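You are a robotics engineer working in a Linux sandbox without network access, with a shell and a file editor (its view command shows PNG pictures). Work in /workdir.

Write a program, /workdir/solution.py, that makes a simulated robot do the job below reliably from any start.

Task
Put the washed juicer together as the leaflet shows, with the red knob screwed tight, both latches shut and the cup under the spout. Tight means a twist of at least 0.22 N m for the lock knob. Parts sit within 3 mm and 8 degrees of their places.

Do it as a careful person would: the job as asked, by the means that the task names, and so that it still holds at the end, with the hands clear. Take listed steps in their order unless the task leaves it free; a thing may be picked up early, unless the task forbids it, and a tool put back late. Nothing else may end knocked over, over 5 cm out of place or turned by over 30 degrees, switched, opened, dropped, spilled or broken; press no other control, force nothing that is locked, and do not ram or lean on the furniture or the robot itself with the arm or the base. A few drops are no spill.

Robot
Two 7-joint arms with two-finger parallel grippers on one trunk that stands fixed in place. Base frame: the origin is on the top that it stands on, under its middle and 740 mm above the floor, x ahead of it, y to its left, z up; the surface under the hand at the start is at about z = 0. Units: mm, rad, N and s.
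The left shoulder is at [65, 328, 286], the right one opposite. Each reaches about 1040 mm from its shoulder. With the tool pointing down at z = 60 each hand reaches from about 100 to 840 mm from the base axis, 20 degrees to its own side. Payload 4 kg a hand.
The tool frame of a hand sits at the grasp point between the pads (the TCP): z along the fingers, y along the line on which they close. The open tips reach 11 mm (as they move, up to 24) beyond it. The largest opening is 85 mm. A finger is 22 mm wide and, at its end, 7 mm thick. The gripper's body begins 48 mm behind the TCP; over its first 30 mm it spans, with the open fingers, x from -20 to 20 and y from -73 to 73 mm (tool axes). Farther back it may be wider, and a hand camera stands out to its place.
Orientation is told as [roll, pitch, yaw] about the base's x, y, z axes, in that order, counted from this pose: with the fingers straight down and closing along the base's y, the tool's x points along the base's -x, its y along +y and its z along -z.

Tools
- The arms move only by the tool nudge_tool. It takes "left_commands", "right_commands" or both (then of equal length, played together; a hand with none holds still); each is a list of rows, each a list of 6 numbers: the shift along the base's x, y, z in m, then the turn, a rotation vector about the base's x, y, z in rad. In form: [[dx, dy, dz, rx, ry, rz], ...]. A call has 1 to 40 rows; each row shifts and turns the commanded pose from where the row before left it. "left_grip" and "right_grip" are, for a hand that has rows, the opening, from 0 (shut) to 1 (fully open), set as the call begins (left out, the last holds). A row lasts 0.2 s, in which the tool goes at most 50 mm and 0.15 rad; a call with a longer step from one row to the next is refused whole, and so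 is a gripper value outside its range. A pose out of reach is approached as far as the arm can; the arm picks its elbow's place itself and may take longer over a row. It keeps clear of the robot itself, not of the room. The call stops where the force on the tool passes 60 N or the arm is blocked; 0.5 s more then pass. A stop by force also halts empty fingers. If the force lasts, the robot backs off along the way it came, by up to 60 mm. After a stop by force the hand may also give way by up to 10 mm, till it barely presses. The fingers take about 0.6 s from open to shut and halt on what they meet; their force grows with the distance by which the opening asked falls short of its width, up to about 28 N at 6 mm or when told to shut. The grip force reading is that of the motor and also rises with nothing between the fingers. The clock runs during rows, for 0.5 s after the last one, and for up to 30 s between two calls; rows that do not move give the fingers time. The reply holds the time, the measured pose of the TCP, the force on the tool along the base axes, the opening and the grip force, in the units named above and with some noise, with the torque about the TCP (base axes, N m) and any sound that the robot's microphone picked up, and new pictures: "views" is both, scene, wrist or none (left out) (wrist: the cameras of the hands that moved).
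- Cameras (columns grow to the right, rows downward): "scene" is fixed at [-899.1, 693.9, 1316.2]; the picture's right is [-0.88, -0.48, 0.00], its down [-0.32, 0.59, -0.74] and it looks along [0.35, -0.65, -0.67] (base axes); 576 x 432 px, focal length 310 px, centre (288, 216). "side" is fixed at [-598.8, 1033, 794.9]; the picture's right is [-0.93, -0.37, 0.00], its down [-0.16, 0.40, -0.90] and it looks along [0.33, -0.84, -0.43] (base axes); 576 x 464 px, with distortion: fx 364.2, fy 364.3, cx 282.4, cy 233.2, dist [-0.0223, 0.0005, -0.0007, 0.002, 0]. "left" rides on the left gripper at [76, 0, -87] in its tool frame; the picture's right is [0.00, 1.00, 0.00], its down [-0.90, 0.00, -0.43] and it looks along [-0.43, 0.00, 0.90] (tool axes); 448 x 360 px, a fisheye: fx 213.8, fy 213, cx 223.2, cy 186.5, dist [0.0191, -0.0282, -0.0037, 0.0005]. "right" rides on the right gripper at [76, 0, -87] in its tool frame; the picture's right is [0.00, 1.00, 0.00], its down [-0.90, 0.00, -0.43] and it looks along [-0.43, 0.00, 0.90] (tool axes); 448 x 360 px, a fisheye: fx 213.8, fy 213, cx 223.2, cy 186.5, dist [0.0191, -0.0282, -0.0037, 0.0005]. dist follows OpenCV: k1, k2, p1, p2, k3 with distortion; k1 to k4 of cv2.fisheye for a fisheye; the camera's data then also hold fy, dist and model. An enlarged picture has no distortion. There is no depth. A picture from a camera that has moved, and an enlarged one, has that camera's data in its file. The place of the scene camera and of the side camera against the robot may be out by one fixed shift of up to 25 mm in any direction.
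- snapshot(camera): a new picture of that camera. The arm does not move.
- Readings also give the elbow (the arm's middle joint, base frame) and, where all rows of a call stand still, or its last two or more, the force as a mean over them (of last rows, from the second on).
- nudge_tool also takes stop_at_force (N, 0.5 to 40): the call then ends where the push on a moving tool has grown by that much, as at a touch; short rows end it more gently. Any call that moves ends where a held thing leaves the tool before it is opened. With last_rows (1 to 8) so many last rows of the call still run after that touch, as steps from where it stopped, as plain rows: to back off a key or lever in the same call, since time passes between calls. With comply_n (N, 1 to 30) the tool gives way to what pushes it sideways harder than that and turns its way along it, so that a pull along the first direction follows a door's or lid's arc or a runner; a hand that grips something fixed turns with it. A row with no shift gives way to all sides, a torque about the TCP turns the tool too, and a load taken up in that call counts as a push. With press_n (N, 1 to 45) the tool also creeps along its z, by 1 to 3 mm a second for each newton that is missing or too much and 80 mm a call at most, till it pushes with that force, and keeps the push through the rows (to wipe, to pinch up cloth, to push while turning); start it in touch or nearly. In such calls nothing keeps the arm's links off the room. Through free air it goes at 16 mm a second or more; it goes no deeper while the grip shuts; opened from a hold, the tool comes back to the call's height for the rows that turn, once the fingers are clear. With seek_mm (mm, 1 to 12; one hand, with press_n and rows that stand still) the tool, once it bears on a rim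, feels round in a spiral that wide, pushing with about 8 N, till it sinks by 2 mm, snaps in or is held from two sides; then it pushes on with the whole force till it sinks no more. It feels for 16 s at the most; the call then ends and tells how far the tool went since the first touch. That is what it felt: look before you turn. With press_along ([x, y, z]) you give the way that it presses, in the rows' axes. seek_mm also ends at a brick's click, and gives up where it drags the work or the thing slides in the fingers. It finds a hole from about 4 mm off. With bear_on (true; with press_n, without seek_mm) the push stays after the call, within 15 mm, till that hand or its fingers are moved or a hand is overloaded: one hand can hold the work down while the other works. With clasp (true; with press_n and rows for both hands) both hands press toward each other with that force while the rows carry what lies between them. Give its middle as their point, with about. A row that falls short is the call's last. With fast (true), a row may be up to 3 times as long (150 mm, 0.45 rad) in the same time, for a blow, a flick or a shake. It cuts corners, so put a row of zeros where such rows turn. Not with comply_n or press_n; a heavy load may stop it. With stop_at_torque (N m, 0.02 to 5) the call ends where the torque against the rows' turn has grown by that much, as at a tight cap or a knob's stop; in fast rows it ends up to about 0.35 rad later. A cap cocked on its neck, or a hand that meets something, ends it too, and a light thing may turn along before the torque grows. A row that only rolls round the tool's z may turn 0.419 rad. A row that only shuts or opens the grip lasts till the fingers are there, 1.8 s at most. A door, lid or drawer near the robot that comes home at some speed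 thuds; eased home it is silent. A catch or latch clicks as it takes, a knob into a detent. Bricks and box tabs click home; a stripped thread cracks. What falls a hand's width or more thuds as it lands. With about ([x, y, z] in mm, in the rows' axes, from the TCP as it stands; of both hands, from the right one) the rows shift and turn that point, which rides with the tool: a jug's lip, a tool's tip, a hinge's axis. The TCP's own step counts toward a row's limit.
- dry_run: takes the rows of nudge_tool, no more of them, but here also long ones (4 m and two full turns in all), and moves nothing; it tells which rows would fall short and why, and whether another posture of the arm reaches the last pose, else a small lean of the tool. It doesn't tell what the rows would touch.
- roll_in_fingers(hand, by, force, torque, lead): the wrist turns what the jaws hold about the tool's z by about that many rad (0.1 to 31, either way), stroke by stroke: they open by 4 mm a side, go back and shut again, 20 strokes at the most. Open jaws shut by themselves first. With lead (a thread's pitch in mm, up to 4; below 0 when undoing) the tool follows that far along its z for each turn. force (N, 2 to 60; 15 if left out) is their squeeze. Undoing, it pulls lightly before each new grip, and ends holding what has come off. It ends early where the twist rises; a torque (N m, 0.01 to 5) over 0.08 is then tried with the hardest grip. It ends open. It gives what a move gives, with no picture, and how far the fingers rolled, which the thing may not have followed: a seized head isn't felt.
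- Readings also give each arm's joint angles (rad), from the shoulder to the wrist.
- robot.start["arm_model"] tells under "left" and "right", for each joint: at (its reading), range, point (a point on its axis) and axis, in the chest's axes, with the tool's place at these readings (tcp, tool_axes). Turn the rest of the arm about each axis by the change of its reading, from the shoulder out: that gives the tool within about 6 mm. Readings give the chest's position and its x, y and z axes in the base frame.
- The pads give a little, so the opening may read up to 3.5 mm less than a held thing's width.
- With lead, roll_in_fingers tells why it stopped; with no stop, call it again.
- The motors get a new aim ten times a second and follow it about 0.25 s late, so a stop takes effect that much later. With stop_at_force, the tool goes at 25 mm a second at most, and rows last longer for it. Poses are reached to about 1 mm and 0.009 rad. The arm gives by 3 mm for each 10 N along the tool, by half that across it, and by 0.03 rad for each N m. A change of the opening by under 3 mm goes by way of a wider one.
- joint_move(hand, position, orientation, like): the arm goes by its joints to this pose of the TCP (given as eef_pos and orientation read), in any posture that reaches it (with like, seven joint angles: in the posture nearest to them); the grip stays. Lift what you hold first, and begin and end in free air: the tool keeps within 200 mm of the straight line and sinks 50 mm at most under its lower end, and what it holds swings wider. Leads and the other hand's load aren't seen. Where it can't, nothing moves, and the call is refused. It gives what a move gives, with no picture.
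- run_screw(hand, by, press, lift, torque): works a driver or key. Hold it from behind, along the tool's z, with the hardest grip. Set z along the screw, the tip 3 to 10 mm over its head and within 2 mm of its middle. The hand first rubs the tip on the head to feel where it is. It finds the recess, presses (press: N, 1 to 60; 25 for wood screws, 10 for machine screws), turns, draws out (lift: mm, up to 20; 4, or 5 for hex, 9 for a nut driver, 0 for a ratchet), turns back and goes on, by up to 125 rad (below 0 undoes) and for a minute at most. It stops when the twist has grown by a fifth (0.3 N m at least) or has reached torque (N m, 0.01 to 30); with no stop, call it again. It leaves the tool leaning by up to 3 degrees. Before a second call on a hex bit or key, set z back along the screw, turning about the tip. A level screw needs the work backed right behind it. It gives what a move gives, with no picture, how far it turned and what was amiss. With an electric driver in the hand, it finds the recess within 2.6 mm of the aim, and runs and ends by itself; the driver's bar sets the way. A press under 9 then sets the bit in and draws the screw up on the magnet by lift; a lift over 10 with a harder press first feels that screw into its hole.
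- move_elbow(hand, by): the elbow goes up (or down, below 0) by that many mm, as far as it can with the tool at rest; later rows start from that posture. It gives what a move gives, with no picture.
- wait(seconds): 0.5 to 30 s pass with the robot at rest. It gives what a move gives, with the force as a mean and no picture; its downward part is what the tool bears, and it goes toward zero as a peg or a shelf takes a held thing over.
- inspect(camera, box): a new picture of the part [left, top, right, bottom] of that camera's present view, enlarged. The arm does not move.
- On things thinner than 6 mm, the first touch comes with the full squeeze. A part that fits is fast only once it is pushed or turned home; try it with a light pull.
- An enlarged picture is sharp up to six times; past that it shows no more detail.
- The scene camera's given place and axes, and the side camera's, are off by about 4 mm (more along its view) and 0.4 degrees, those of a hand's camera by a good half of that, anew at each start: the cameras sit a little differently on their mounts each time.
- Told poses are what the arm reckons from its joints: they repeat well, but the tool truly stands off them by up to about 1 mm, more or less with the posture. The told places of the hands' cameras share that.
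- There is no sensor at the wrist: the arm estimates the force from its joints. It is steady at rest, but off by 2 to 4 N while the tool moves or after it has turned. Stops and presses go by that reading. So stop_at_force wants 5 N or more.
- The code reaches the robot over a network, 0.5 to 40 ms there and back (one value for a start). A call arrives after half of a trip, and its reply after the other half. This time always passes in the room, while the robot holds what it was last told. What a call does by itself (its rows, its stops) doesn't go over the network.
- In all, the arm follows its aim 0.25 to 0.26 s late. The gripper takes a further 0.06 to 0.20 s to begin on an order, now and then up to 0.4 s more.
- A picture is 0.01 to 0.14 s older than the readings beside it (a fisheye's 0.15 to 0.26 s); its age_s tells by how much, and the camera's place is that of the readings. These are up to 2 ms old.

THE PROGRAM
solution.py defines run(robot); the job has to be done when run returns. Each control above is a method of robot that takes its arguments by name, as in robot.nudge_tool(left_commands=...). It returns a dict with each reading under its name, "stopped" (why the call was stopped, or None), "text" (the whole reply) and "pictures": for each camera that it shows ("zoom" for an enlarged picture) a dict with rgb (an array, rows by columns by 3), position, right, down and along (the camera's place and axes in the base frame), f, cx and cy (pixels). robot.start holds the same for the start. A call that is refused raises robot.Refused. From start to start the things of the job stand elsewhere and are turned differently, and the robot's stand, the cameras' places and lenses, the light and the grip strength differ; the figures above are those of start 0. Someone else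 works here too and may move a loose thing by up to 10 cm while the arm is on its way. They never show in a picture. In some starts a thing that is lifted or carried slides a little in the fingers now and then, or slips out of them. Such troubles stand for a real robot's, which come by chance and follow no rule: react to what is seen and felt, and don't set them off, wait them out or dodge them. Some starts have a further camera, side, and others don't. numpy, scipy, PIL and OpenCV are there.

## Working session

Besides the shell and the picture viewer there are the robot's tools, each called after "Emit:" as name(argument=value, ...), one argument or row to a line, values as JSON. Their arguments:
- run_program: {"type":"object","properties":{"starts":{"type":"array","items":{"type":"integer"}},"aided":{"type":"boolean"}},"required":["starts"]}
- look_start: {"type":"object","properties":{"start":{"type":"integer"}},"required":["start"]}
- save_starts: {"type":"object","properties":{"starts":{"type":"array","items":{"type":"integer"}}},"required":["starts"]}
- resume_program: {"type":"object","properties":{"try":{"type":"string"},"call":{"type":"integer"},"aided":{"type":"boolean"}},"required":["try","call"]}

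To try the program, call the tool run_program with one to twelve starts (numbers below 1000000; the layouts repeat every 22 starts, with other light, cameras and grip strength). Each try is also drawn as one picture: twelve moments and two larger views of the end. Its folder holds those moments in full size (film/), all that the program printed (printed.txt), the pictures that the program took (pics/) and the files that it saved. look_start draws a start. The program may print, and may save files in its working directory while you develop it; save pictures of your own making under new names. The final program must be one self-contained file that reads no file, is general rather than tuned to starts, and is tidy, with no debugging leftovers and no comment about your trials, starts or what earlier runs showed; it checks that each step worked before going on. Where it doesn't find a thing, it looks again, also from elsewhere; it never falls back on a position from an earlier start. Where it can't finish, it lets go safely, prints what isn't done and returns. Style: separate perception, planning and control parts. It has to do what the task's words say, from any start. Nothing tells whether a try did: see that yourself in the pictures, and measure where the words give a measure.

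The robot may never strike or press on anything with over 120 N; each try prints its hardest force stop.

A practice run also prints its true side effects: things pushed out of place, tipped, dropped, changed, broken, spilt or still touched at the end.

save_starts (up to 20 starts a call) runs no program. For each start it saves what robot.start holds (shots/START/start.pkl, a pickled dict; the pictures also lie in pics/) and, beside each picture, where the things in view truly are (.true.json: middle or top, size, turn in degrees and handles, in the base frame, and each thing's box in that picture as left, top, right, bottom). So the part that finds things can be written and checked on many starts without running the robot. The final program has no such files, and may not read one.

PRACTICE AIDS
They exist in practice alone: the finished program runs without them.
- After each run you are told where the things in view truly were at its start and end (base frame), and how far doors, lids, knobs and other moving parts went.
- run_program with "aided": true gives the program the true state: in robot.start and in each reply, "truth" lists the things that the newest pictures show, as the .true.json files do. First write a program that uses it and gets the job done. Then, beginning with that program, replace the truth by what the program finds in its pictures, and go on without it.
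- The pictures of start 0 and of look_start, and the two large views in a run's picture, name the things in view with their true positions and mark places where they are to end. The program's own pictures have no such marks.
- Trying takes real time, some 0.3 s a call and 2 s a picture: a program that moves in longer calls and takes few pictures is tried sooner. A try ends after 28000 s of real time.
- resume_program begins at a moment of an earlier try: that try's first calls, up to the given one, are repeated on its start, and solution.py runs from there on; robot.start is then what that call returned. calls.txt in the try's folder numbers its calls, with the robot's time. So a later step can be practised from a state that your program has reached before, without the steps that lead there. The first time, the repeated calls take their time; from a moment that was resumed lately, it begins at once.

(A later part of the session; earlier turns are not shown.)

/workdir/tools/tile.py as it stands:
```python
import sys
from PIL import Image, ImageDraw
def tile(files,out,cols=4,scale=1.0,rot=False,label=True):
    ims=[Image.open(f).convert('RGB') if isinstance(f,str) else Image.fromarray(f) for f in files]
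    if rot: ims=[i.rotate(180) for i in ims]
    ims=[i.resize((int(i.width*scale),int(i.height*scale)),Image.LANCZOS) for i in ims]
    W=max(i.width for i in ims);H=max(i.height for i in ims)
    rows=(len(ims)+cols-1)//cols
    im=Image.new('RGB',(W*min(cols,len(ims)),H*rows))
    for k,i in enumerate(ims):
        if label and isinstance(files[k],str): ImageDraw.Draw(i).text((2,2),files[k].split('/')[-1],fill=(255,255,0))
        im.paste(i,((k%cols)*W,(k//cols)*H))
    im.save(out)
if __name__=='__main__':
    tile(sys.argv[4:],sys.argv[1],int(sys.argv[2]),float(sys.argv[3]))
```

Emit:
run_program(
  starts=[158,159,160,161,162,163,164,165,166,167,168,169],
  aided=false,
)

```text
start 158: the program ran to its end; ended at 1302 s after 605 calls; force stops 0; side effects: none; picture: runs/034_start158/film.png
truly, at the start (base frame, mm): juicer motor unit middle [352.0, -297.0, 72.0], turned -84.0 degrees; pulp drawer middle [134.0, -463.0, 39.0], turned -177.0 degrees; juice bowl middle [329.0, -593.0, 23.0], turned -173.0 degrees; seal collar middle [161.0, -34.0, 8.0], turned -137.0 degrees; drive coupling middle [124.0, 52.0, 8.0], turned -64.0 degrees; mesh basket middle [546.0, -72.0, 19.0], turned 92.0 degrees; juicer cover middle [454.0, 242.0, 40.0], turned -82.0 degrees; feed dish middle [350.0, -77.0, 15.0], turned -113.0 degrees; food pusher middle [196.0, 276.0, 43.0], turned -41.0 degrees; spout tip middle [289.0, 31.0, 13.0], turned -102.0 degrees; tasting cup middle [148.0, -204.0, 40.0], turned 36.0 degrees; lock knob middle [141.0, -368.0, 11.0], turned 11.0 degrees; juicer leaflet middle [606.0, -457.0, 133.0], turned -94.0 degrees; right lid latch middle [329.0, -389.0, 106.0], turned to 30.0 degrees (shut 0.0, open 30.0);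 left lid latch middle [306.0, -157.0, 106.0], turned to 30.0 degrees (shut 0.0, open 30.0)
truly, at the end (base frame, mm): juicer motor unit middle [352.0, -297.0, 72.0], turned -84.0 degrees; pulp drawer middle [261.0, -281.0, 49.0], turned -84.0 degrees; juice bowl middle [348.0, -288.0, 118.0], turned -84.0 degrees; seal collar middle [385.0, -266.0, 106.0], turned 170.0 degrees; drive coupling middle [386.0, -266.0, 122.0], turned -144.0 degrees; mesh basket middle [386.0, -265.0, 137.0], turned 95.0 degrees; juicer cover middle [346.0, -270.0, 174.0], turned -84.0 degrees; feed dish middle [386.0, -266.0, 213.0], turned -149.0 degrees; food pusher middle [387.0, -266.0, 205.0], turned -122.0 degrees; spout tip middle [396.0, -366.0, 114.0], turned -84.0 degrees; tasting cup middle [396.0, -372.0, 48.0], turned 86.0 degrees; lock knob middle [386.0, -266.0, 141.0], turned 39.0 degrees; thumb nut middle [195.0, 653.0, 8.0], turned -90.0 degrees; bridge bar middle [195.0, 743.0, 8.0], turned 0.0 degrees; thumb nut middle [195.0, 597.0, 8.0], turned -90.0 degrees; thumb nut middle [195.0, 541.0, 8.0], turned -90.0 degrees
truly, parts that move: right lid latch turns from 0 (shut) to 30 (open) degrees: 30 at the start, -0 to 30 on the way, 0 at the end; left lid latch turns from 0 (shut) to 30 (open) degrees: 30 at the start, -0 to 30 on the way, 0 at the end
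Trying again: the lock knob is not where it was.
Trying again: the seal collar is not where it was.
Trying again: the pusher slipped out of the fingers.

start 159: the program ran to its end; ended at 928 s after 447 calls; force stops 0; side effects: none; picture: runs/034_start159/film.png
truly, at the start (base frame, mm): juicer motor unit middle [368.0, 3.0, 72.0], turned 6.0 degrees; pulp drawer middle [145.0, -55.0, 39.0], turned 56.0 degrees; juice bowl middle [386.0, -294.0, 23.0], turned 171.0 degrees; seal collar middle [229.0, 500.0, 8.0], turned 11.0 degrees; drive coupling middle [135.0, 65.0, 8.0], turned 25.0 degrees; mesh basket middle [619.0, 150.0, 19.0], turned 101.0 degrees; juicer cover middle [462.0, 435.0, 40.0], turned -75.0 degrees; feed dish middle [314.0, 233.0, 15.0], turned -54.0 degrees; food pusher middle [243.0, 360.0, 43.0], turned 7.0 degrees; spout tip middle [92.0, 240.0, 13.0], turned -94.0 degrees; tasting cup middle [190.0, -390.0, 40.0], turned -165.0 degrees; lock knob middle [101.0, -202.0, 11.0], turned 172.0 degrees; right lid latch middle [459.0, -20.0, 106.0], turned to 30.0 degrees (shut 0.0, open 30.0); left lid latch middle [227.0, -43.0, 106.0], turned to 30.0 degrees (shut 0.0, open 30.0); cane trough middle [395.0, 650.0, 12.0], turned -90.0 degrees; cane trough middle [500.0, 650.0, 12.0], turned -90.0 degrees
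truly, at the end (base frame, mm): juicer motor unit middle [368.0, 3.0, 72.0], turned 6.0 degrees; pulp drawer middle [348.0, -88.0, 49.0], turned 6.0 degrees; juice bowl middle [358.0, -2.0, 118.0], turned 6.0 degrees; seal collar middle [337.0, 36.0, 106.0], turned -74.0 degrees; drive coupling middle [337.0, 37.0, 122.0], turned 65.0 degrees; mesh basket middle [337.0, 36.0, 137.0], turned 66.0 degrees; juicer cover middle [340.0, -4.0, 174.0], turned 6.0 degrees; feed dish middle [336.0, 35.0, 213.0], turned -137.0 degrees; food pusher middle [336.0, 37.0, 205.0], turned -15.0 degrees; spout tip middle [437.0, 47.0, 114.0], turned 6.0 degrees; tasting cup middle [442.0, 47.0, 48.0], turned -55.0 degrees; lock knob middle [337.0, 37.0, 141.0], turned -129.0 degrees; thumb nut middle [195.0, 685.0, 8.0], turned -90.0 degrees; thumb nut middle [195.0, 741.0, 8.0], turned -90.0 degrees; crank middle [250.0, 594.0, 13.0], turned -90.0 degrees; thumb nut middle [195.0, 797.0, 8.0], turned -90.0 degrees
truly, parts that move: right lid latch turns from 0 (shut) to 30 (open) degrees: 30 at the start, -0 to 30 on the way, 0 at the end; left lid latch turns from 0 (shut) to 30 (open) degrees: 30 at the start, -0 to 30 on the way, 0 at the end

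start 160: the program ran to its end; ended at 973 s after 518 calls; force stops 0; side effects: none; picture: runs/034_start160/film.png
truly, at the start (base frame, mm): juicer motor unit middle [365.0, -400.0, 72.0], turned -91.0 degrees; pulp drawer middle [91.0, -643.0, 39.0], turned -155.0 degrees; juice bowl middle [336.0, -677.0, 23.0], turned 75.0 degrees; seal collar middle [224.0, -165.0, 8.0], turned 110.0 degrees; drive coupling middle [164.0, -266.0, 8.0], turned 98.0 degrees; mesh basket middle [576.0, -136.0, 19.0], turned 67.0 degrees; juicer cover middle [387.0, 46.0, 40.0], turned 88.0 degrees; feed dish middle [366.0, -173.0, 15.0], turned 129.0 degrees; food pusher middle [151.0, 61.0, 43.0], turned 1.0 degrees; spout tip middle [529.0, -294.0, 13.0], turned -10.0 degrees; tasting cup middle [107.0, -442.0, 40.0], turned -52.0 degrees; lock knob middle [195.0, -420.0, 11.0], turned -5.0 degrees; right lid latch middle [331.0, -488.0, 106.0], turned to 30.0 degrees (shut 0.0, open 30.0); juicer leaflet middle [632.0, -605.0, 133.0], turned -89.0 degrees; left lid latch middle [337.0, -255.0, 106.0], turned to 30.0 degrees (shut 0.0, open 30.0)
truly, at the end (base frame, mm): juicer motor unit middle [365.0, -400.0, 72.0], turned -91.0 degrees; pulp drawer middle [277.0, -371.0, 49.0], turned -91.0 degrees; juice bowl middle [362.0, -390.0, 118.0], turned -91.0 degrees; seal collar middle [402.0, -373.0, 106.0], turned 49.0 degrees; drive coupling middle [402.0, -374.0, 122.0], turned 149.0 degrees; mesh basket middle [403.0, -374.0, 137.0], turned 29.0 degrees; juicer cover middle [362.0, -372.0, 174.0], turned -91.0 degrees; feed dish middle [402.0, -372.0, 213.0], turned 96.0 degrees; food pusher middle [402.0, -373.0, 205.0], turned -89.0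 degrees; spout tip middle [400.0, -474.0, 114.0], turned -91.0 degrees; tasting cup middle [400.0, -481.0, 48.0], turned -39.0 degrees; lock knob middle [402.0, -373.0, 141.0], turned 13.0 degrees; black bearing block middle [202.0, 755.0, 18.0], turned -90.0 degrees; bridge bar middle [195.0, 665.0, 8.0], turned 0.0 degrees; right lid latch middle [332.0, -456.0, 115.0], turned to 0.0 degrees (shut 0.0, open 30.0); bridge bar middle [195.0, 543.0, 8.0], turned 0.0 degrees
truly, parts that move: right lid latch turns from 0 (shut) to 30 (open) degrees: 30 at the start, -0 to 30 on the way, 0 at the end; left lid latch turns from 0 (shut) to 30 (open) degrees: 30 at the start, -0 to 30 on the way, 0 at the end
Trying again: the pulp drawer slipped out of the fingers.

start 161: the program ran to its end; ended at 1613 s after 945 calls; force stops 0; side effects: none; picture: runs/034_start161/film.png
truly, at the start (base frame, mm): juicer motor unit middle [413.0, -193.0, 72.0], turned 177.0 degrees; pulp drawer middle [115.0, -500.0, 39.0], turned 166.0 degrees; juice bowl middle [395.0, -519.0, 23.0], turned 125.0 degrees; seal collar middle [219.0, 168.0, 8.0], turned -109.0 degrees; drive coupling middle [115.0, -17.0, 8.0], turned -28.0 degrees; mesh basket middle [572.0, 11.0, 19.0], turned -81.0 degrees; juicer cover middle [503.0, 218.0, 40.0], turned -97.0 degrees; feed dish middle [329.0, 25.0, 15.0], turned -26.0 degrees; food pusher middle [314.0, 187.0, 43.0], turned -174.0 degrees; spout tip middle [195.0, -99.0, 13.0], turned 171.0 degrees; tasting cup middle [223.0, -282.0, 40.0], turned -133.0 degrees; lock knob middle [146.0, -350.0, 11.0], turned 156.0 degrees; left lid latch middle [559.0, -170.0, 106.0], turned to 30.0 degrees (shut 0.0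, open 30.0); right lid latch middle [326.0, -156.0, 106.0], turned to 30.0 degrees (shut 0.0, open 30.0); juicer leaflet middle [649.0, -382.0, 133.0], turned -90.0 degrees
truly, at the end (base frame, mm): juicer motor unit middle [413.0, -194.0, 72.0], turned 178.0 degrees; pulp drawer middle [444.0, -107.0, 49.0], turned 177.0 degrees; juice bowl middle [423.0, -191.0, 118.0], turned 178.0 degrees; seal collar middle [439.0, -232.0, 106.0], turned 175.0 degrees; drive coupling middle [439.0, -232.0, 122.0], turned -62.0 degrees; mesh basket middle [440.0, -232.0, 137.0], turned -121.0 degrees; juicer cover middle [441.0, -192.0, 174.0], turned 178.0 degrees; feed dish middle [439.0, -232.0, 213.0], turned -67.0 degrees; food pusher middle [438.0, -231.0, 205.0], turned 139.0 degrees; spout tip middle [338.0, -229.0, 114.0], turned 178.0 degrees; tasting cup middle [333.0, -227.0, 48.0], turned -119.0 degrees; lock knob middle [439.0, -232.0, 141.0], turned 94.0 degrees; thumb nut middle [195.0, 653.0, 8.0], turned -90.0 degrees; bridge bar middle [195.0, 743.0, 8.0], turned 0.0 degrees; thumb nut middle [195.0, 597.0, 8.0], turned -90.0 degrees; thumb nut middle [195.0, 541.0, 8.0], turned -90.0 degrees
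truly, parts that move: left lid latch turns from 0 (shut) to 30 (open) degrees: 30 at the start, -0 to 30 on the way, 0 at the end; right lid latch turns from 0 (shut) to 30 (open) degrees: 30 at the start, -0 to 30 on the way, 0 at the end
Trying again: the pulp drawer slipped out of the fingers.

start 162: the program ran to its end; ended at 1228 s after 616 calls; force stops 0; side effects: none; picture: runs/034_start162/film.png
truly, at the start (base frame, mm): juicer motor unit middle [375.0, -307.0, 72.0], turned -92.0 degrees; pulp drawer middle [229.0, -526.0, 39.0], turned 15.0 degrees; juice bowl middle [416.0, -632.0, 23.0], turned 166.0 degrees; seal collar middle [160.0, -271.0, 8.0], turned 144.0 degrees; drive coupling middle [364.0, -141.0, 8.0], turned 0.0 degrees; mesh basket middle [637.0, -108.0, 19.0], turned 176.0 degrees; juicer cover middle [416.0, 128.0, 40.0], turned -81.0 degrees; feed dish middle [380.0, -47.0, 15.0], turned 178.0 degrees; food pusher middle [173.0, -130.0, 43.0], turned 100.0 degrees; spout tip middle [277.0, -22.0, 13.0], turned 133.0 degrees; tasting cup middle [198.0, -391.0, 40.0], turned 11.0 degrees; lock knob middle [123.0, -469.0, 11.0], turned -73.0 degrees; right lid latch middle [340.0, -394.0, 106.0], turned to 30.0 degrees (shut 0.0, open 30.0); left lid latch middle [349.0, -161.0, 106.0], turned to 30.0 degrees (shut 0.0, open 30.0); juicer leaflet middle [647.0, -450.0, 133.0], turned -90.0 degrees
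truly, at the end (base frame, mm): juicer motor unit middle [375.0, -307.0, 72.0], turned -92.0 degrees; pulp drawer middle [287.0, -275.0, 49.0], turned -92.0 degrees; juice bowl middle [372.0, -297.0, 118.0], turned -92.0 degrees; seal collar middle [412.0, -281.0, 106.0], turned 155.0 degrees; drive coupling middle [412.0, -281.0, 122.0], turned -93.0 degrees; mesh basket middle [412.0, -281.0, 137.0], turned 147.0 degrees; juicer cover middle [373.0, -279.0, 174.0], turned -93.0 degrees; feed dish middle [414.0, -280.0, 213.0], turned 147.0 degrees; food pusher middle [413.0, -281.0, 205.0], turned -112.0 degrees; spout tip middle [408.0, -381.0, 114.0], turned -93.0 degrees; tasting cup middle [409.0, -388.0, 48.0], turned -6.0 degrees; lock knob middle [412.0, -281.0, 141.0], turned -165.0 degrees; bridge bar middle [195.0, 643.0, 8.0], turned 0.0 degrees; bridge bar middle [195.0, 765.0, 8.0], turned 0.0 degrees; thumb nut middle [195.0, 553.0, 8.0], turned -90.0 degrees; thumb nut middle [195.0, 497.0, 8.0], turned -90.0 degrees
truly, parts that move: right lid latch turns from 0 (shut) to 30 (open) degrees: 30 at the start, -0 to 30 on the way, 0 at the end; left lid latch turns from 0 (shut) to 30 (open) degrees: 30 at the start, -0 to 30 on the way, 0 at the end
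Trying again: the pulp drawer slipped out of the fingers.
Trying again: the pusher slipped out of the fingers.

start 163: the program ran to its end; ended at 1138 s after 683 calls; force stops 0; side effects: none; picture: runs/034_start163/film.png
truly, at the start (base frame, mm): juicer motor unit middle [315.0, -179.0, 72.0], turned -93.0 degrees; pulp drawer middle [142.0, -426.0, 39.0], turned -179.0 degrees; juice bowl middle [344.0, -582.0, 23.0], turned 175.0 degrees; seal collar middle [304.0, 48.0, 8.0], turned 155.0 degrees; drive coupling middle [190.0, 46.0, 8.0], turned -155.0 degrees; mesh basket middle [453.0, 17.0, 19.0], turned 177.0 degrees; juicer cover middle [396.0, 193.0, 40.0], turned -90.0 degrees; feed dish middle [52.0, -175.0, 15.0], turned 100.0 degrees; food pusher middle [133.0, 208.0, 43.0], turned -179.0 degrees; spout tip middle [210.0, 128.0, 13.0], turned 109.0 degrees; tasting cup middle [89.0, -558.0, 40.0], turned 78.0 degrees; lock knob middle [170.0, -517.0, 11.0], turned 24.0 degrees; left lid latch middle [290.0, -33.0, 106.0], turned to 30.0 degrees (shut 0.0, open 30.0); right lid latch middle [280.0, -266.0, 106.0], turned to 30.0 degrees (shut 0.0, open 30.0); juicer leaflet middle [576.0, -463.0, 133.0], turned -88.0 degrees; cane trough middle [450.0, 400.0, 12.0], turned -90.0 degrees
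truly, at the end (base frame, mm): juicer motor unit middle [315.0, -179.0, 72.0], turned -93.0 degrees; pulp drawer middle [228.0, -147.0, 49.0], turned -93.0 degrees; juice bowl middle [312.0, -169.0, 118.0], turned -93.0 degrees; seal collar middle [353.0, -153.0, 106.0], turned 123.0 degrees; drive coupling middle [353.0, -153.0, 122.0], turned -93.0 degrees; mesh basket middle [353.0, -154.0, 137.0], turned 147.0 degrees; juicer cover middle [313.0, -151.0, 174.0], turned -93.0 degrees; feed dish middle [354.0, -152.0, 213.0], turned 139.0 degrees; food pusher middle [354.0, -153.0, 205.0], turned 133.0 degrees; spout tip middle [348.0, -254.0, 114.0], turned -93.0 degrees; tasting cup middle [348.0, -260.0, 48.0], turned -141.0 degrees; lock knob middle [353.0, -153.0, 141.0], turned 154.0 degrees; bridge bar middle [145.0, 693.0, 8.0], turned 0.0 degrees; thumb nut middle [145.0, 603.0, 8.0], turned -90.0 degrees; bridge bar middle [145.0, 815.0, 8.0], turned 0.0 degrees; thumb nut middle [145.0, 547.0, 8.0], turned -90.0 degrees
truly, parts that move: left lid latch turns from 0 (shut) to 30 (open) degrees: 30 at the start, -0 to 30 on the way, 0 at the end; right lid latch turns from 0 (shut) to 30 (open) degrees: 30 at the start, -0 to 30 on the way, 0 at the end
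Trying again: the fingers missed the coupling.

start 164: the program ran to its end; ended at 995 s after 505 calls; force stops 0; side effects: none; picture: runs/034_start164/film.png
truly, at the start (base frame, mm): juicer motor unit middle [344.0, -202.0, 72.0], turned -91.0 degrees; pulp drawer middle [96.0, -491.0, 39.0], turned -26.0 degrees; juice bowl middle [408.0, -581.0, 23.0], turned -86.0 degrees; seal collar middle [198.0, 190.0, 8.0], turned 179.0 degrees; drive coupling middle [152.0, -253.0, 8.0], turned -103.0 degrees; mesh basket middle [614.0, 38.0, 19.0], turned 7.0 degrees; juicer cover middle [433.0, 205.0, 40.0], turned -86.0 degrees; feed dish middle [274.0, 19.0, 15.0], turned -81.0 degrees; food pusher middle [13.0, 96.0, 43.0], turned 172.0 degrees; spout tip middle [161.0, -378.0, 13.0], turned -140.0 degrees; tasting cup middle [142.0, -88.0, 40.0], turned -131.0 degrees; lock knob middle [276.0, -394.0, 11.0], turned 44.0 degrees; right lid latch middle [312.0, -290.0, 106.0], turned to 30.0 degrees (shut 0.0, open 30.0); juicer leaflet middle [650.0, -303.0, 133.0], turned -90.0 degrees; left lid latch middle [314.0, -57.0, 106.0], turned to 30.0 degrees (shut 0.0, open 30.0)
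truly, at the end (base frame, mm): juicer motor unit middle [344.0, -202.0, 72.0], turned -91.0 degrees; pulp drawer middle [256.0, -173.0, 49.0], turned -91.0 degrees; juice bowl middle [341.0, -192.0, 118.0], turned -90.0 degrees; seal collar middle [382.0, -175.0, 106.0], turned 134.0 degrees; drive coupling middle [381.0, -174.0, 122.0], turned -31.0 degrees; mesh basket middle [381.0, -174.0, 137.0], turned -30.0 degrees; juicer cover middle [342.0, -174.0, 174.0], turned -91.0 degrees; feed dish middle [382.0, -174.0, 213.0], turned -23.0 degrees; food pusher middle [381.0, -175.0, 205.0], turned 82.0 degrees; spout tip middle [381.0, -276.0, 114.0], turned -90.0 degrees; tasting cup middle [381.0, -281.0, 48.0], turned -72.0 degrees; lock knob middle [381.0, -174.0, 141.0], turned 46.0 degrees; thumb nut middle [195.0, 653.0, 8.0], turned -90.0 degrees; bridge bar middle [195.0, 743.0, 8.0], turned 0.0 degrees; thumb nut middle [195.0, 597.0, 8.0], turned -90.0 degrees; thumb nut middle [195.0, 541.0, 8.0], turned -90.0 degrees
truly, parts that move: right lid latch turns from 0 (shut) to 30 (open) degrees: 30 at the start, -0 to 30 on the way, 0 at the end; left lid latch turns from 0 (shut) to 30 (open) degrees: 30 at the start, -0 to 30 on the way, 0 at the end
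Trying again: the pulp drawer is not where it was.

start 165: the program ran to its end; ended at 1063 s after 591 calls; force stops 0; side effects: none; picture: runs/034_start165/film.png
truly, at the start (base frame, mm): juicer motor unit middle [399.0, -206.0, 72.0], turned -10.0 degrees; pulp drawer middle [206.0, -452.0, 39.0], turned -48.0 degrees; juice bowl middle [402.0, -534.0, 23.0], turned 5.0 degrees; seal collar middle [234.0, 188.0, 8.0], turned 57.0 degrees; drive coupling middle [145.0, 292.0, 8.0], turned 14.0 degrees; mesh basket middle [492.0, 20.0, 19.0], turned -67.0 degrees; juicer cover middle [432.0, 210.0, 40.0], turned -94.0 degrees; feed dish middle [280.0, 0.0, 15.0], turned -90.0 degrees; food pusher middle [-13.0, 106.0, 43.0], turned -38.0 degrees; spout tip middle [114.0, 94.0, 13.0], turned -148.0 degrees; tasting cup middle [134.0, -182.0, 40.0], turned 21.0 degrees; lock knob middle [154.0, -67.0, 11.0], turned -162.0 degrees; left lid latch middle [252.0, -211.0, 106.0], turned to 30.0 degrees (shut 0.0, open 30.0); right lid latch middle [481.0, -253.0, 106.0], turned to 30.0 degrees (shut 0.0, open 30.0); crank middle [249.0, 394.0, 13.0], turned -90.0 degrees
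truly, at the end (base frame, mm): juicer motor unit middle [399.0, -205.0, 72.0], turned -10.0 degrees; pulp drawer middle [355.0, -288.0, 49.0], turned -10.0 degrees; juice bowl middle [389.0, -207.0, 118.0], turned -10.0 degrees; seal collar middle [378.0, -164.0, 106.0], turned 19.0 degrees; drive coupling middle [379.0, -164.0, 122.0], turned -11.0 degrees; mesh basket middle [379.0, -164.0, 137.0], turned -70.0 degrees; juicer cover middle [371.0, -204.0, 174.0], turned -10.0 degrees; feed dish middle [379.0, -165.0, 213.0], turned -114.0 degrees; food pusher middle [378.0, -166.0, 205.0], turned -123.0 degrees; spout tip middle [478.0, -183.0, 114.0], turned -10.0 degrees; tasting cup middle [482.0, -183.0, 48.0], turned 120.0 degrees; lock knob middle [379.0, -165.0, 141.0], turned -158.0 degrees; thumb nut middle [195.0, 653.0, 8.0], turned -90.0 degrees; bridge bar middle [195.0, 743.0, 8.0], turned 0.0 degrees; thumb nut middle [195.0, 597.0, 8.0], turned -90.0 degrees; thumb nut middle [195.0, 541.0, 8.0], turned -90.0 degrees
truly, parts that move: left lid latch turns from 0 (shut) to 30 (open) degrees: 30 at the start, -0 to 30 on the way, 0 at the end; right lid latch turns from 0 (shut) to 30 (open) degrees: 30 at the start, -0 to 30 on the way, 0 at the end
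Trying again: the cup is not where it was.

start 166: the program ran to its end; ended at 905 s after 477 calls; force stops 0; side effects: none; picture: runs/034_start166/film.png
truly, at the start (base frame, mm): juicer motor unit middle [392.0, -243.0, 72.0], turned 179.0 degrees; pulp drawer middle [134.0, -459.0, 39.0], turned 144.0 degrees; juice bowl middle [395.0, -504.0, 23.0], turned 170.0 degrees; seal collar middle [88.0, 213.0, 8.0], turned -146.0 degrees; drive coupling middle [184.0, -239.0, 8.0], turned -86.0 degrees; mesh basket middle [481.0, -20.0, 19.0], turned 66.0 degrees; juicer cover middle [542.0, 202.0, 40.0], turned 71.0 degrees; feed dish middle [303.0, -9.0, 15.0], turned -176.0 degrees; food pusher middle [274.0, 235.0, 43.0], turned -6.0 degrees; spout tip middle [272.0, 136.0, 13.0], turned -140.0 degrees; tasting cup middle [188.0, -344.0, 40.0], turned -164.0 degrees; lock knob middle [78.0, -164.0, 11.0], turned -154.0 degrees; left lid latch middle [537.0, -214.0, 106.0], turned to 30.0 degrees (shut 0.0, open 30.0); right lid latch middle [304.0, -210.0, 106.0], turned to 30.0 degrees (shut 0.0, open 30.0); juicer leaflet middle [635.0, -329.0, 133.0], turned -86.0 degrees; crank middle [250.0, 394.0, 13.0], turned -90.0 degrees
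truly, at the end (base frame, mm): juicer motor unit middle [392.0, -243.0, 72.0], turned 179.0 degrees; pulp drawer middle [421.0, -155.0, 49.0], turned 180.0 degrees; juice bowl middle [402.0, -240.0, 118.0], turned 179.0 degrees; seal collar middle [419.0, -281.0, 106.0], turned 154.0 degrees; drive coupling middle [419.0, -281.0, 122.0], turned -61.0 degrees; mesh basket middle [420.0, -281.0, 137.0], turned 58.0 degrees; juicer cover middle [420.0, -240.0, 174.0], turned 179.0 degrees; feed dish middle [420.0, -280.0, 213.0], turned 144.0 degrees; food pusher middle [419.0, -281.0, 205.0], turned -66.0 degrees; spout tip middle [318.0, -279.0, 114.0], turned 178.0 degrees; tasting cup middle [311.0, -279.0, 48.0], turned -75.0 degrees; lock knob middle [419.0, -280.0, 141.0], turned -140.0 degrees; thumb nut middle [195.0, 653.0, 8.0], turned -90.0 degrees; bridge bar middle [195.0, 743.0, 8.0], turned 0.0 degrees; thumb nut middle [195.0, 597.0, 8.0], turned -90.0 degrees; thumb nut middle [195.0, 541.0, 8.0], turned -90.0 degrees
truly, parts that move: left lid latch turns from 0 (shut) to 30 (open) degrees: 30 at the start, -0 to 30 on the way, 0 at the end; right lid latch turns from 0 (shut) to 30 (open) degrees: 30 at the start, -0 to 30 on the way, 0 at the end

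start 167: the program ran to its end; ended at 919 s after 465 calls; force stops 0; side effects: none; picture: runs/034_start167/film.png
truly, at the start (base frame, mm): juicer motor unit middle [391.0, -125.0, 72.0], turned -5.0 degrees; pulp drawer middle [116.0, -442.0, 39.0], turned 103.0 degrees; juice bowl middle [415.0, -368.0, 23.0], turned -90.0 degrees; seal collar middle [237.0, 53.0, 8.0], turned -4.0 degrees; drive coupling middle [148.0, 383.0, 8.0], turned -179.0 degrees; mesh basket middle [605.0, 72.0, 19.0], turned -160.0 degrees; juicer cover middle [315.0, 332.0, 40.0], turned -93.0 degrees; feed dish middle [342.0, 106.0, 15.0], turned 91.0 degrees; food pusher middle [93.0, 124.0, 43.0], turned 167.0 degrees; spout tip middle [217.0, -193.0, 13.0], turned 52.0 degrees; tasting cup middle [52.0, -201.0, 40.0], turned 165.0 degrees; lock knob middle [221.0, -276.0, 11.0], turned 35.0 degrees; right lid latch middle [477.0, -164.0, 106.0], turned to 30.0 degrees (shut 0.0, open 30.0); left lid latch middle [245.0, -145.0, 106.0], turned to 30.0 degrees (shut 0.0, open 30.0); juicer leaflet middle [647.0, -250.0, 133.0], turned -90.0 degrees; cane trough middle [500.0, 550.0, 12.0], turned -90.0 degrees
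truly, at the end (base frame, mm): juicer motor unit middle [391.0, -125.0, 72.0], turned -5.0 degrees; pulp drawer middle [356.0, -212.0, 49.0], turned -5.0 degrees; juice bowl middle [381.0, -128.0, 118.0], turned -4.0 degrees; seal collar middle [366.0, -86.0, 106.0], turned -7.0 degrees; drive coupling middle [367.0, -86.0, 122.0], turned 175.0 degrees; mesh basket middle [367.0, -86.0, 137.0], turned 175.0 degrees; juicer cover middle [363.0, -127.0, 174.0], turned -4.0 degrees; feed dish middle [366.0, -87.0, 213.0], turned 145.0 degrees; food pusher middle [366.0, -87.0, 205.0], turned -77.0 degrees; spout tip middle [467.0, -94.0, 114.0], turned -5.0 degrees; tasting cup middle [474.0, -97.0, 48.0], turned -52.0 degrees; lock knob middle [367.0, -86.0, 141.0], turned 58.0 degrees; thumb nut middle [195.0, 697.0, 8.0], turned -90.0 degrees; thumb nut middle [195.0, 641.0, 8.0], turned -90.0 degrees; thumb nut middle [195.0, 753.0, 8.0], turned -90.0 degrees; thumb nut middle [195.0, 585.0, 8.0], turned -90.0 degrees
truly, parts that move: right lid latch turns from 0 (shut) to 30 (open) degrees: 30 at the start, -0 to 30 on the way, 0 at the end; left lid latch turns from 0 (shut) to 30 (open) degrees: 30 at the start, -0 to 30 on the way, 0 at the end

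start 168: the program ran to its end; ended at 833 s after 409 calls; force stops 0; side effects: none; picture: runs/034_start168/film.png
truly, at the start (base frame, mm): juicer motor unit middle [379.0, -217.0, 72.0], turned -89.0 degrees; pulp drawer middle [83.0, -533.0, 39.0], turned 57.0 degrees; juice bowl middle [350.0, -475.0, 23.0], turned -87.0 degrees; seal collar middle [122.0, 121.0, 8.0], turned -79.0 degrees; drive coupling middle [90.0, -56.0, 8.0], turned 88.0 degrees; mesh basket middle [584.0, -4.0, 19.0], turned -108.0 degrees; juicer cover middle [401.0, 208.0, 40.0], turned -73.0 degrees; feed dish middle [359.0, 4.0, 15.0], turned -94.0 degrees; food pusher middle [217.0, 287.0, 43.0], turned 88.0 degrees; spout tip middle [248.0, 71.0, 13.0], turned 1.0 degrees; tasting cup middle [195.0, -140.0, 40.0], turned -83.0 degrees; lock knob middle [212.0, -347.0, 11.0], turned -69.0 degrees; right lid latch middle [349.0, -306.0, 106.0], turned to 30.0 degrees (shut 0.0, open 30.0); left lid latch middle [345.0, -73.0, 106.0], turned to 30.0 degrees (shut 0.0, open 30.0); crank middle [249.0, 394.0, 13.0], turned -90.0 degrees; cane trough middle [395.0, 450.0, 12.0], turned -90.0 degrees
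truly, at the end (base frame, mm): juicer motor unit middle [379.0, -217.0, 72.0], turned -89.0 degrees; pulp drawer middle [290.0, -192.0, 49.0], turned -89.0 degrees; juice bowl middle [376.0, -208.0, 118.0], turned -89.0 degrees; seal collar middle [415.0, -189.0, 106.0], turned -168.0 degrees; drive coupling middle [415.0, -189.0, 122.0], turned -149.0 degrees; mesh basket middle [416.0, -190.0, 137.0], turned -149.0 degrees; juicer cover middle [375.0, -189.0, 174.0], turned -88.0 degrees; feed dish middle [416.0, -188.0, 213.0], turned -47.0 degrees; food pusher middle [416.0, -187.0, 205.0], turned 30.0 degrees; spout tip middle [418.0, -290.0, 114.0], turned -89.0 degrees; tasting cup middle [418.0, -294.0, 48.0], turned -67.0 degrees; lock knob middle [415.0, -189.0, 141.0], turned -70.0 degrees; thumb nut middle [195.0, 653.0, 8.0], turned -90.0 degrees; bridge bar middle [195.0, 743.0, 8.0], turned 0.0 degrees; thumb nut middle [195.0, 597.0, 8.0], turned -90.0 degrees; thumb nut middle [195.0, 541.0, 8.0], turned -90.0 degrees
truly, parts that move: right lid latch turns from 0 (shut) to 30 (open) degrees: 30 at the start, -0 to 30 on the way, 0 at the end; left lid latch turns from 0 (shut) to 30 (open) degrees: 30 at the start, -0 to 30 on the way, 0 at the end

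start 169: the program ran to its end; ended at 1297 s after 732 calls; force stops 0; side effects: none; picture: runs/034_start169/film.png
truly, at the start (base frame, mm): juicer motor unit middle [324.0, -333.0, 72.0], turned -97.0 degrees; pulp drawer middle [145.0, -742.0, 39.0], turned -163.0 degrees; juice bowl middle [334.0, -589.0, 23.0], turned -92.0 degrees; seal collar middle [26.0, -112.0, 8.0], turned -165.0 degrees; drive coupling middle [87.0, -14.0, 8.0], turned -82.0 degrees; mesh basket middle [575.0, -174.0, 19.0], turned 63.0 degrees; juicer cover middle [429.0, 86.0, 40.0], turned 90.0 degrees; feed dish middle [269.0, -86.0, 15.0], turned -74.0 degrees; food pusher middle [186.0, 113.0, 43.0], turned -36.0 degrees; spout tip middle [50.0, -233.0, 13.0], turned -6.0 degrees; tasting cup middle [92.0, -519.0, 40.0], turned -113.0 degrees; lock knob middle [42.0, -448.0, 11.0], turned -168.0 degrees; right lid latch middle [281.0, -418.0, 106.0], turned to 30.0 degrees (shut 0.0, open 30.0); juicer leaflet middle [590.0, -515.0, 133.0], turned -90.0 degrees; left lid latch middle [310.0, -186.0, 106.0], turned to 30.0 degrees (shut 0.0, open 30.0)
truly, at the end (base frame, mm): juicer motor unit middle [324.0, -333.0, 72.0], turned -97.0 degrees; pulp drawer middle [239.0, -297.0, 49.0], turned -97.0 degrees; juice bowl middle [321.0, -323.0, 118.0], turned -97.0 degrees; seal collar middle [363.0, -311.0, 106.0], turned -37.0 degrees; drive coupling middle [364.0, -311.0, 122.0], turned -37.0 degrees; mesh basket middle [364.0, -311.0, 137.0], turned 23.0 degrees; juicer cover middle [323.0, -305.0, 174.0], turned -97.0 degrees; feed dish middle [363.0, -310.0, 213.0], turned -126.0 degrees; food pusher middle [363.0, -310.0, 205.0], turned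 -11.0 degrees; spout tip middle [351.0, -411.0, 114.0], turned -97.0 degrees; tasting cup middle [349.0, -416.0, 48.0], turned 14.0 degrees; lock knob middle [363.0, -311.0, 141.0], turned -113.0 degrees; bridge bar middle [145.0, 715.0, 8.0], turned 0.0 degrees; bridge bar middle [145.0, 593.0, 8.0], turned 0.0 degrees; right lid latch middle [285.0, -385.0, 115.0], turned to 0.0 degrees (shut 0.0, open 30.0); thumb nut middle [145.0, 503.0, 8.0], turned -90.0 degrees
truly, parts that move: right lid latch turns from 0 (shut) to 30 (open) degrees: 30 at the start, -0 to 30 on the way, 0 at the end; left lid latch turns from 0 (shut) to 30 (open) degrees: 30 at the start, -0 to 30 on the way, 0 at the end
Trying again: the pusher slipped out of the fingers.
Trying again: the pusher slipped out of the fingers.
```

```bash
cd /workdir/tools; cat end2.py; cat > /tmp/e034.txt <<'EOF'
158 352,-297,72,-84 261,-281,49,-84 348,-288,118,-84 385,-266,106,170 386,-266,122,-144 386,-265,137,95 346,-270,174,-84 386,-266,213,-149 387,-266,205,-122 396,-366,114,-84 396,-372,48,86 386,-266,141,39
159 368,3,72,6 348,-88,49,6 358,-2,118,6 337,36,106,-74 337,37,122,65 337,36,137,66 340,-4,174,6 336,35,213,-137 336,37,205,-15 437,47,114,6 442,47,48,-55 337,37,141,-129
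160 365,-400,72,-91 277,-371,49,-91 362,-390,118,-91 402,-373,106,49 402,-374,122,149 403,-374,137,29 362,-372,174,-91 402,-372,213,96 402,-373,205,-89 400,-474,114,-91 400,-481,48,-39 402,-373,141,13
161 413,-194,72,178 444,-107,49,177 423,-191,118,178 439,-232,106,175 439,-232,122,-62 440,-232,137,-121 441,-192,174,178 439,-232,213,-67 438,-231,205,139 338,-229,114,178 333,-227,48,-119 439,-232,141,94
162 375,-307,72,-92 287,-275,49,-92 372,-297,118,-92 412,-281,106,155 412,-281,122,-93 412,-281,137,147 373,-279,174,-93 414,-280,213,147 413,-281,205,-112 408,-381,114,-93 409,-388,48,-6 412,-281,141,-165
163 315,-179,72,-93 228,-147,49,-93 312,-169,118,-93 353,-153,106,123 353,-153,122,-93 353,-154,137,147 313,-151,174,-93 354,-152,213,139 354,-153,205,133 348,-254,114,-93 348,-260,48,-141 353,-153,141,154
164 344,-202,72,-91 256,-173,49,-91 341,-192,118,-90 382,-175,106,134 381,-174,122,-31 381,-174,137,-30 342,-174,174,-91 382,-174,213,-23 381,-175,205,82 381,-276,114,-90 381,-281,48,-72 381,-174,141,46
165 399,-205,72,-10 355,-288,49,-10 389,-207,118,-10 378,-164,106,19 379,-164,122,-11 379,-164,137,-70 371,-204,174,-10 379,-165,213,-114 378,-166,205,-123 478,-183,114,-10 482,-183,48,120 379,-165,141,-158
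166 392,-243,72,179 421,-155,49,180 402,-240,118,179 419,-281,106,154 419,-281,122,-61 420,-281,137,58 420,-240,174,179 420,-280,213,144 419,-281,205,-66 318,-279,114,178 311,-279,48,-75 419,-280,141,-140
167 391,-125,72,-5 356,-212,49,-5 381,-128,118,-4 366,-86,106,-7 367,-86,122,175 367,-86,137,175 363,-127,174,-4 366,-87,213,145 366,-87,205,-77 467,-94,114,-5 474,-97,48,-52 367,-86,141,58
168 379,-217,72,-89 290,-192,49,-89 376,-208,118,-89 415,-189,106,-168 415,-189,122,-149 416,-190,137,-149 375,-189,174,-88 416,-188,213,-47 416,-187,205,30 418,-290,114,-89 418,-294,48,-67 415,-189,141,-70
169 324,-333,72,-97 239,-297,49,-97 321,-323,118,-97 363,-311,106,-37 364,-311,122,-37 364,-311,137,23 323,-305,174,-97 363,-310,213,-126 363,-310,205,-11 351,-411,114,-97 349,-416,48,14 363,-311,141,-113
EOF
python3 end2.py /tmp/e034.txt | cut -c1-300; for s in $(seq 158 169); do echo "== $s"; cat ../runs/034_start$s/printed.txt | cut -c1-200; done
```

```text
"""end2.py file: rows 'start motor drawer bowl collar coupling basket cover dish pusher tip cup knob', each x,y,z,yaw"""
from common import *
ORDER=[MOTOR,DRAWER,BOWL,COLLAR,COUPLING,BASKET,COVER,DISH,PUSHER,TIP,CUP,KNOB]
H={MOTOR:144,DRAWER:78.3,BOWL:45,COLLAR:15,COUPLING:16,BASKET:38,COVER:80,DISH:30,PUSHER:86,TIP:25.2,CUP:80.5,KNOB:22}
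OFF={p:o for p,o in NAMES.values()}
for l in open(sys.argv[1]):
    w=l.split(); T={p:np.array(x.split(','),float) for p,x in zip(ORDER,w[1:]) if x!='-'}
    pose={p:upright(*t[:3],math.radians(t[3]))@shift(*OFF[p],-H[p]/2) for p,t in T.items()}
    M=pose[MOTOR]; P={MOTOR:M}; out=[]
    for p in PARTS:
        P[p]=P[p.mate]@p.seat
        if p not in T: continue
        ref=T.get(COUPLING,T[MOTOR])[3] if p is BASKET else T[MOTOR][3]
        out.append((np.linalg.norm(pose[p][:3,3]-P[p][:3,3]),abs(math.degrees(wrap(math.radians(T[p][3]-ref),p.period))) if p.period else 0,p.name))
    a=max(out); b=max(out,key=lambda o:o[1]); print(w[0],f'worst {a[0]:.1f} mm {a[2]:12} worst turn {b[1]:.0f} deg {b[2]:12}',len(out),'parts')
158 worst 2.6 mm pulp drawer  worst turn 1 deg basket       11 parts
159 worst 1.6 mm pulp drawer  worst turn 1 deg basket       11 parts
160 worst 1.7 mm basket       worst turn 0 deg coupling     11 parts
161 worst 1.8 mm pusher       worst turn 1 deg pulp drawer  11 parts
162 worst 1.6 mm feed dish    worst turn 1 deg coupling     11 parts
163 worst 1.4 mm feed dish    worst turn 0 deg basket       11 parts
164 worst 2.1 mm spout tip    worst turn 1 deg basket       11 parts
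165 worst 1.8 mm spout tip    worst turn 1 deg coupling     11 parts
166 worst 1.7 mm cup          worst turn 1 deg basket       11 parts
167 worst 1.9 mm cup          worst turn 1 deg bowl         11 parts
168 worst 1.9 mm basket       worst turn 1 deg cover        11 parts
169 worst 2.7 mm pulp drawer  worst turn 0 deg coupling     11 parts
== 158
Trying again: the lock knob is not where it was.
Trying again: the seal collar is not where it was.
Trying again: the pusher slipped out of the fingers.
== 159
== 160
Trying again: the pulp drawer slipped out of the fingers.
== 161
Trying again: the pulp drawer slipped out of the fingers.
== 162
Trying again: the pulp drawer slipped out of the fingers.
Trying again: the pusher slipped out of the fingers.
== 163
Trying again: the fingers missed the coupling.
== 164
Trying again: the pulp drawer is not where it was.
== 165
Trying again: the cup is not where it was.
== 166
== 167
== 168
== 169
Trying again: the pusher slipped out of the fingers.
Trying again: the pusher slipped out of the fingers.
```

```bash
cd /workdir/tools; ls ../runs/034_start158 ../runs/034_start158/film; ls ../runs/034_start158/pics | tail -8; cat end3.py | head -30; ls /tmp/e0*.txt; cat > /tmp/v.py <<'EOF'
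import sys,glob; sys.path.insert(0,'/workdir/tools')
from tile import tile
fs=[sorted(glob.glob(f'/workdir/runs/034_start{s}/pics/*zoom*.png'),key=lambda f:int(f.split('/')[-1].split('_')[0]))[-1] for s in range(158,170)]
print(fs); tile(fs,'/workdir/view/a.png',4,0.7)
EOF
python3 /tmp/v.py | cut -c1-900
```

```text
../runs/034_start158:
calls.txt
film
film.png
pics
printed.txt
solution.py

../runs/034_start158/film:
00_0s.png
01_25s.png
02_92s.png
03_129s.png
04_209s.png
05_277s.png
06_365s.png
07_455s.png
08_565s.png
09_795s.png
10_1088s.png
11_1302s.png
644_zoom.json
644_zoom.png
646_zoom.json
646_zoom.png
648_zoom.json
648_zoom.png
650_zoom.json
650_zoom.png
from common import *
OFF={p:o for p,o in NAMES.values()}
rng=np.random.default_rng(0); np.set_printoptions(precision=1,suppress=True)
for l in open(sys.argv[1]):
    w=l.split(); m,d,b,_,c=[np.array(x.split(','),float) if x!='-' else None for x in w[1:6]]; k=np.array(w[12].split(','),float); E=[]
    for _ in range(3000):
        u=rng.uniform(-.5,.5,(2,4))*(1,1,0,1); mm=m+u[0]; dd=d+u[1]
        M=upright(*mm[:2],0,math.radians(mm[3]))@shift(*OFF[MOTOR])
        if np.abs(M[:2,3]-k[:2]).max()>0.9: continue
        E.append((inverse(M@DRAWER.seat)@upright(*dd[:3],math.radians(dd[3]))@shift(*OFF[DRAWER],-39.15))[:3,3])
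    E=np.array(E); n=np.linalg.norm(E,axis=1); print(w[0],E.mean(0),'dist',np.percentile(n,(5,50,95)))
/tmp/e033.txt
/tmp/e034.txt
['/workdir/runs/034_start158/pics/650_zoom.png', '/workdir/runs/034_start159/pics/487_zoom.png', '/workdir/runs/034_start160/pics/560_zoom.png', '/workdir/runs/034_start161/pics/993_zoom.png', '/workdir/runs/034_start162/pics/662_zoom.png', '/workdir/runs/034_start163/pics/731_zoom.png', '/workdir/runs/034_start164/pics/548_zoom.png', '/workdir/runs/034_start165/pics/635_zoom.png', '/workdir/runs/034_start166/pics/516_zoom.png', '/workdir/runs/034_start167/pics/506_zoom.png', '/workdir/runs/034_start168/pics/448_zoom.png', '/workdir/runs/034_start169/pics/781_zoom.png']
```

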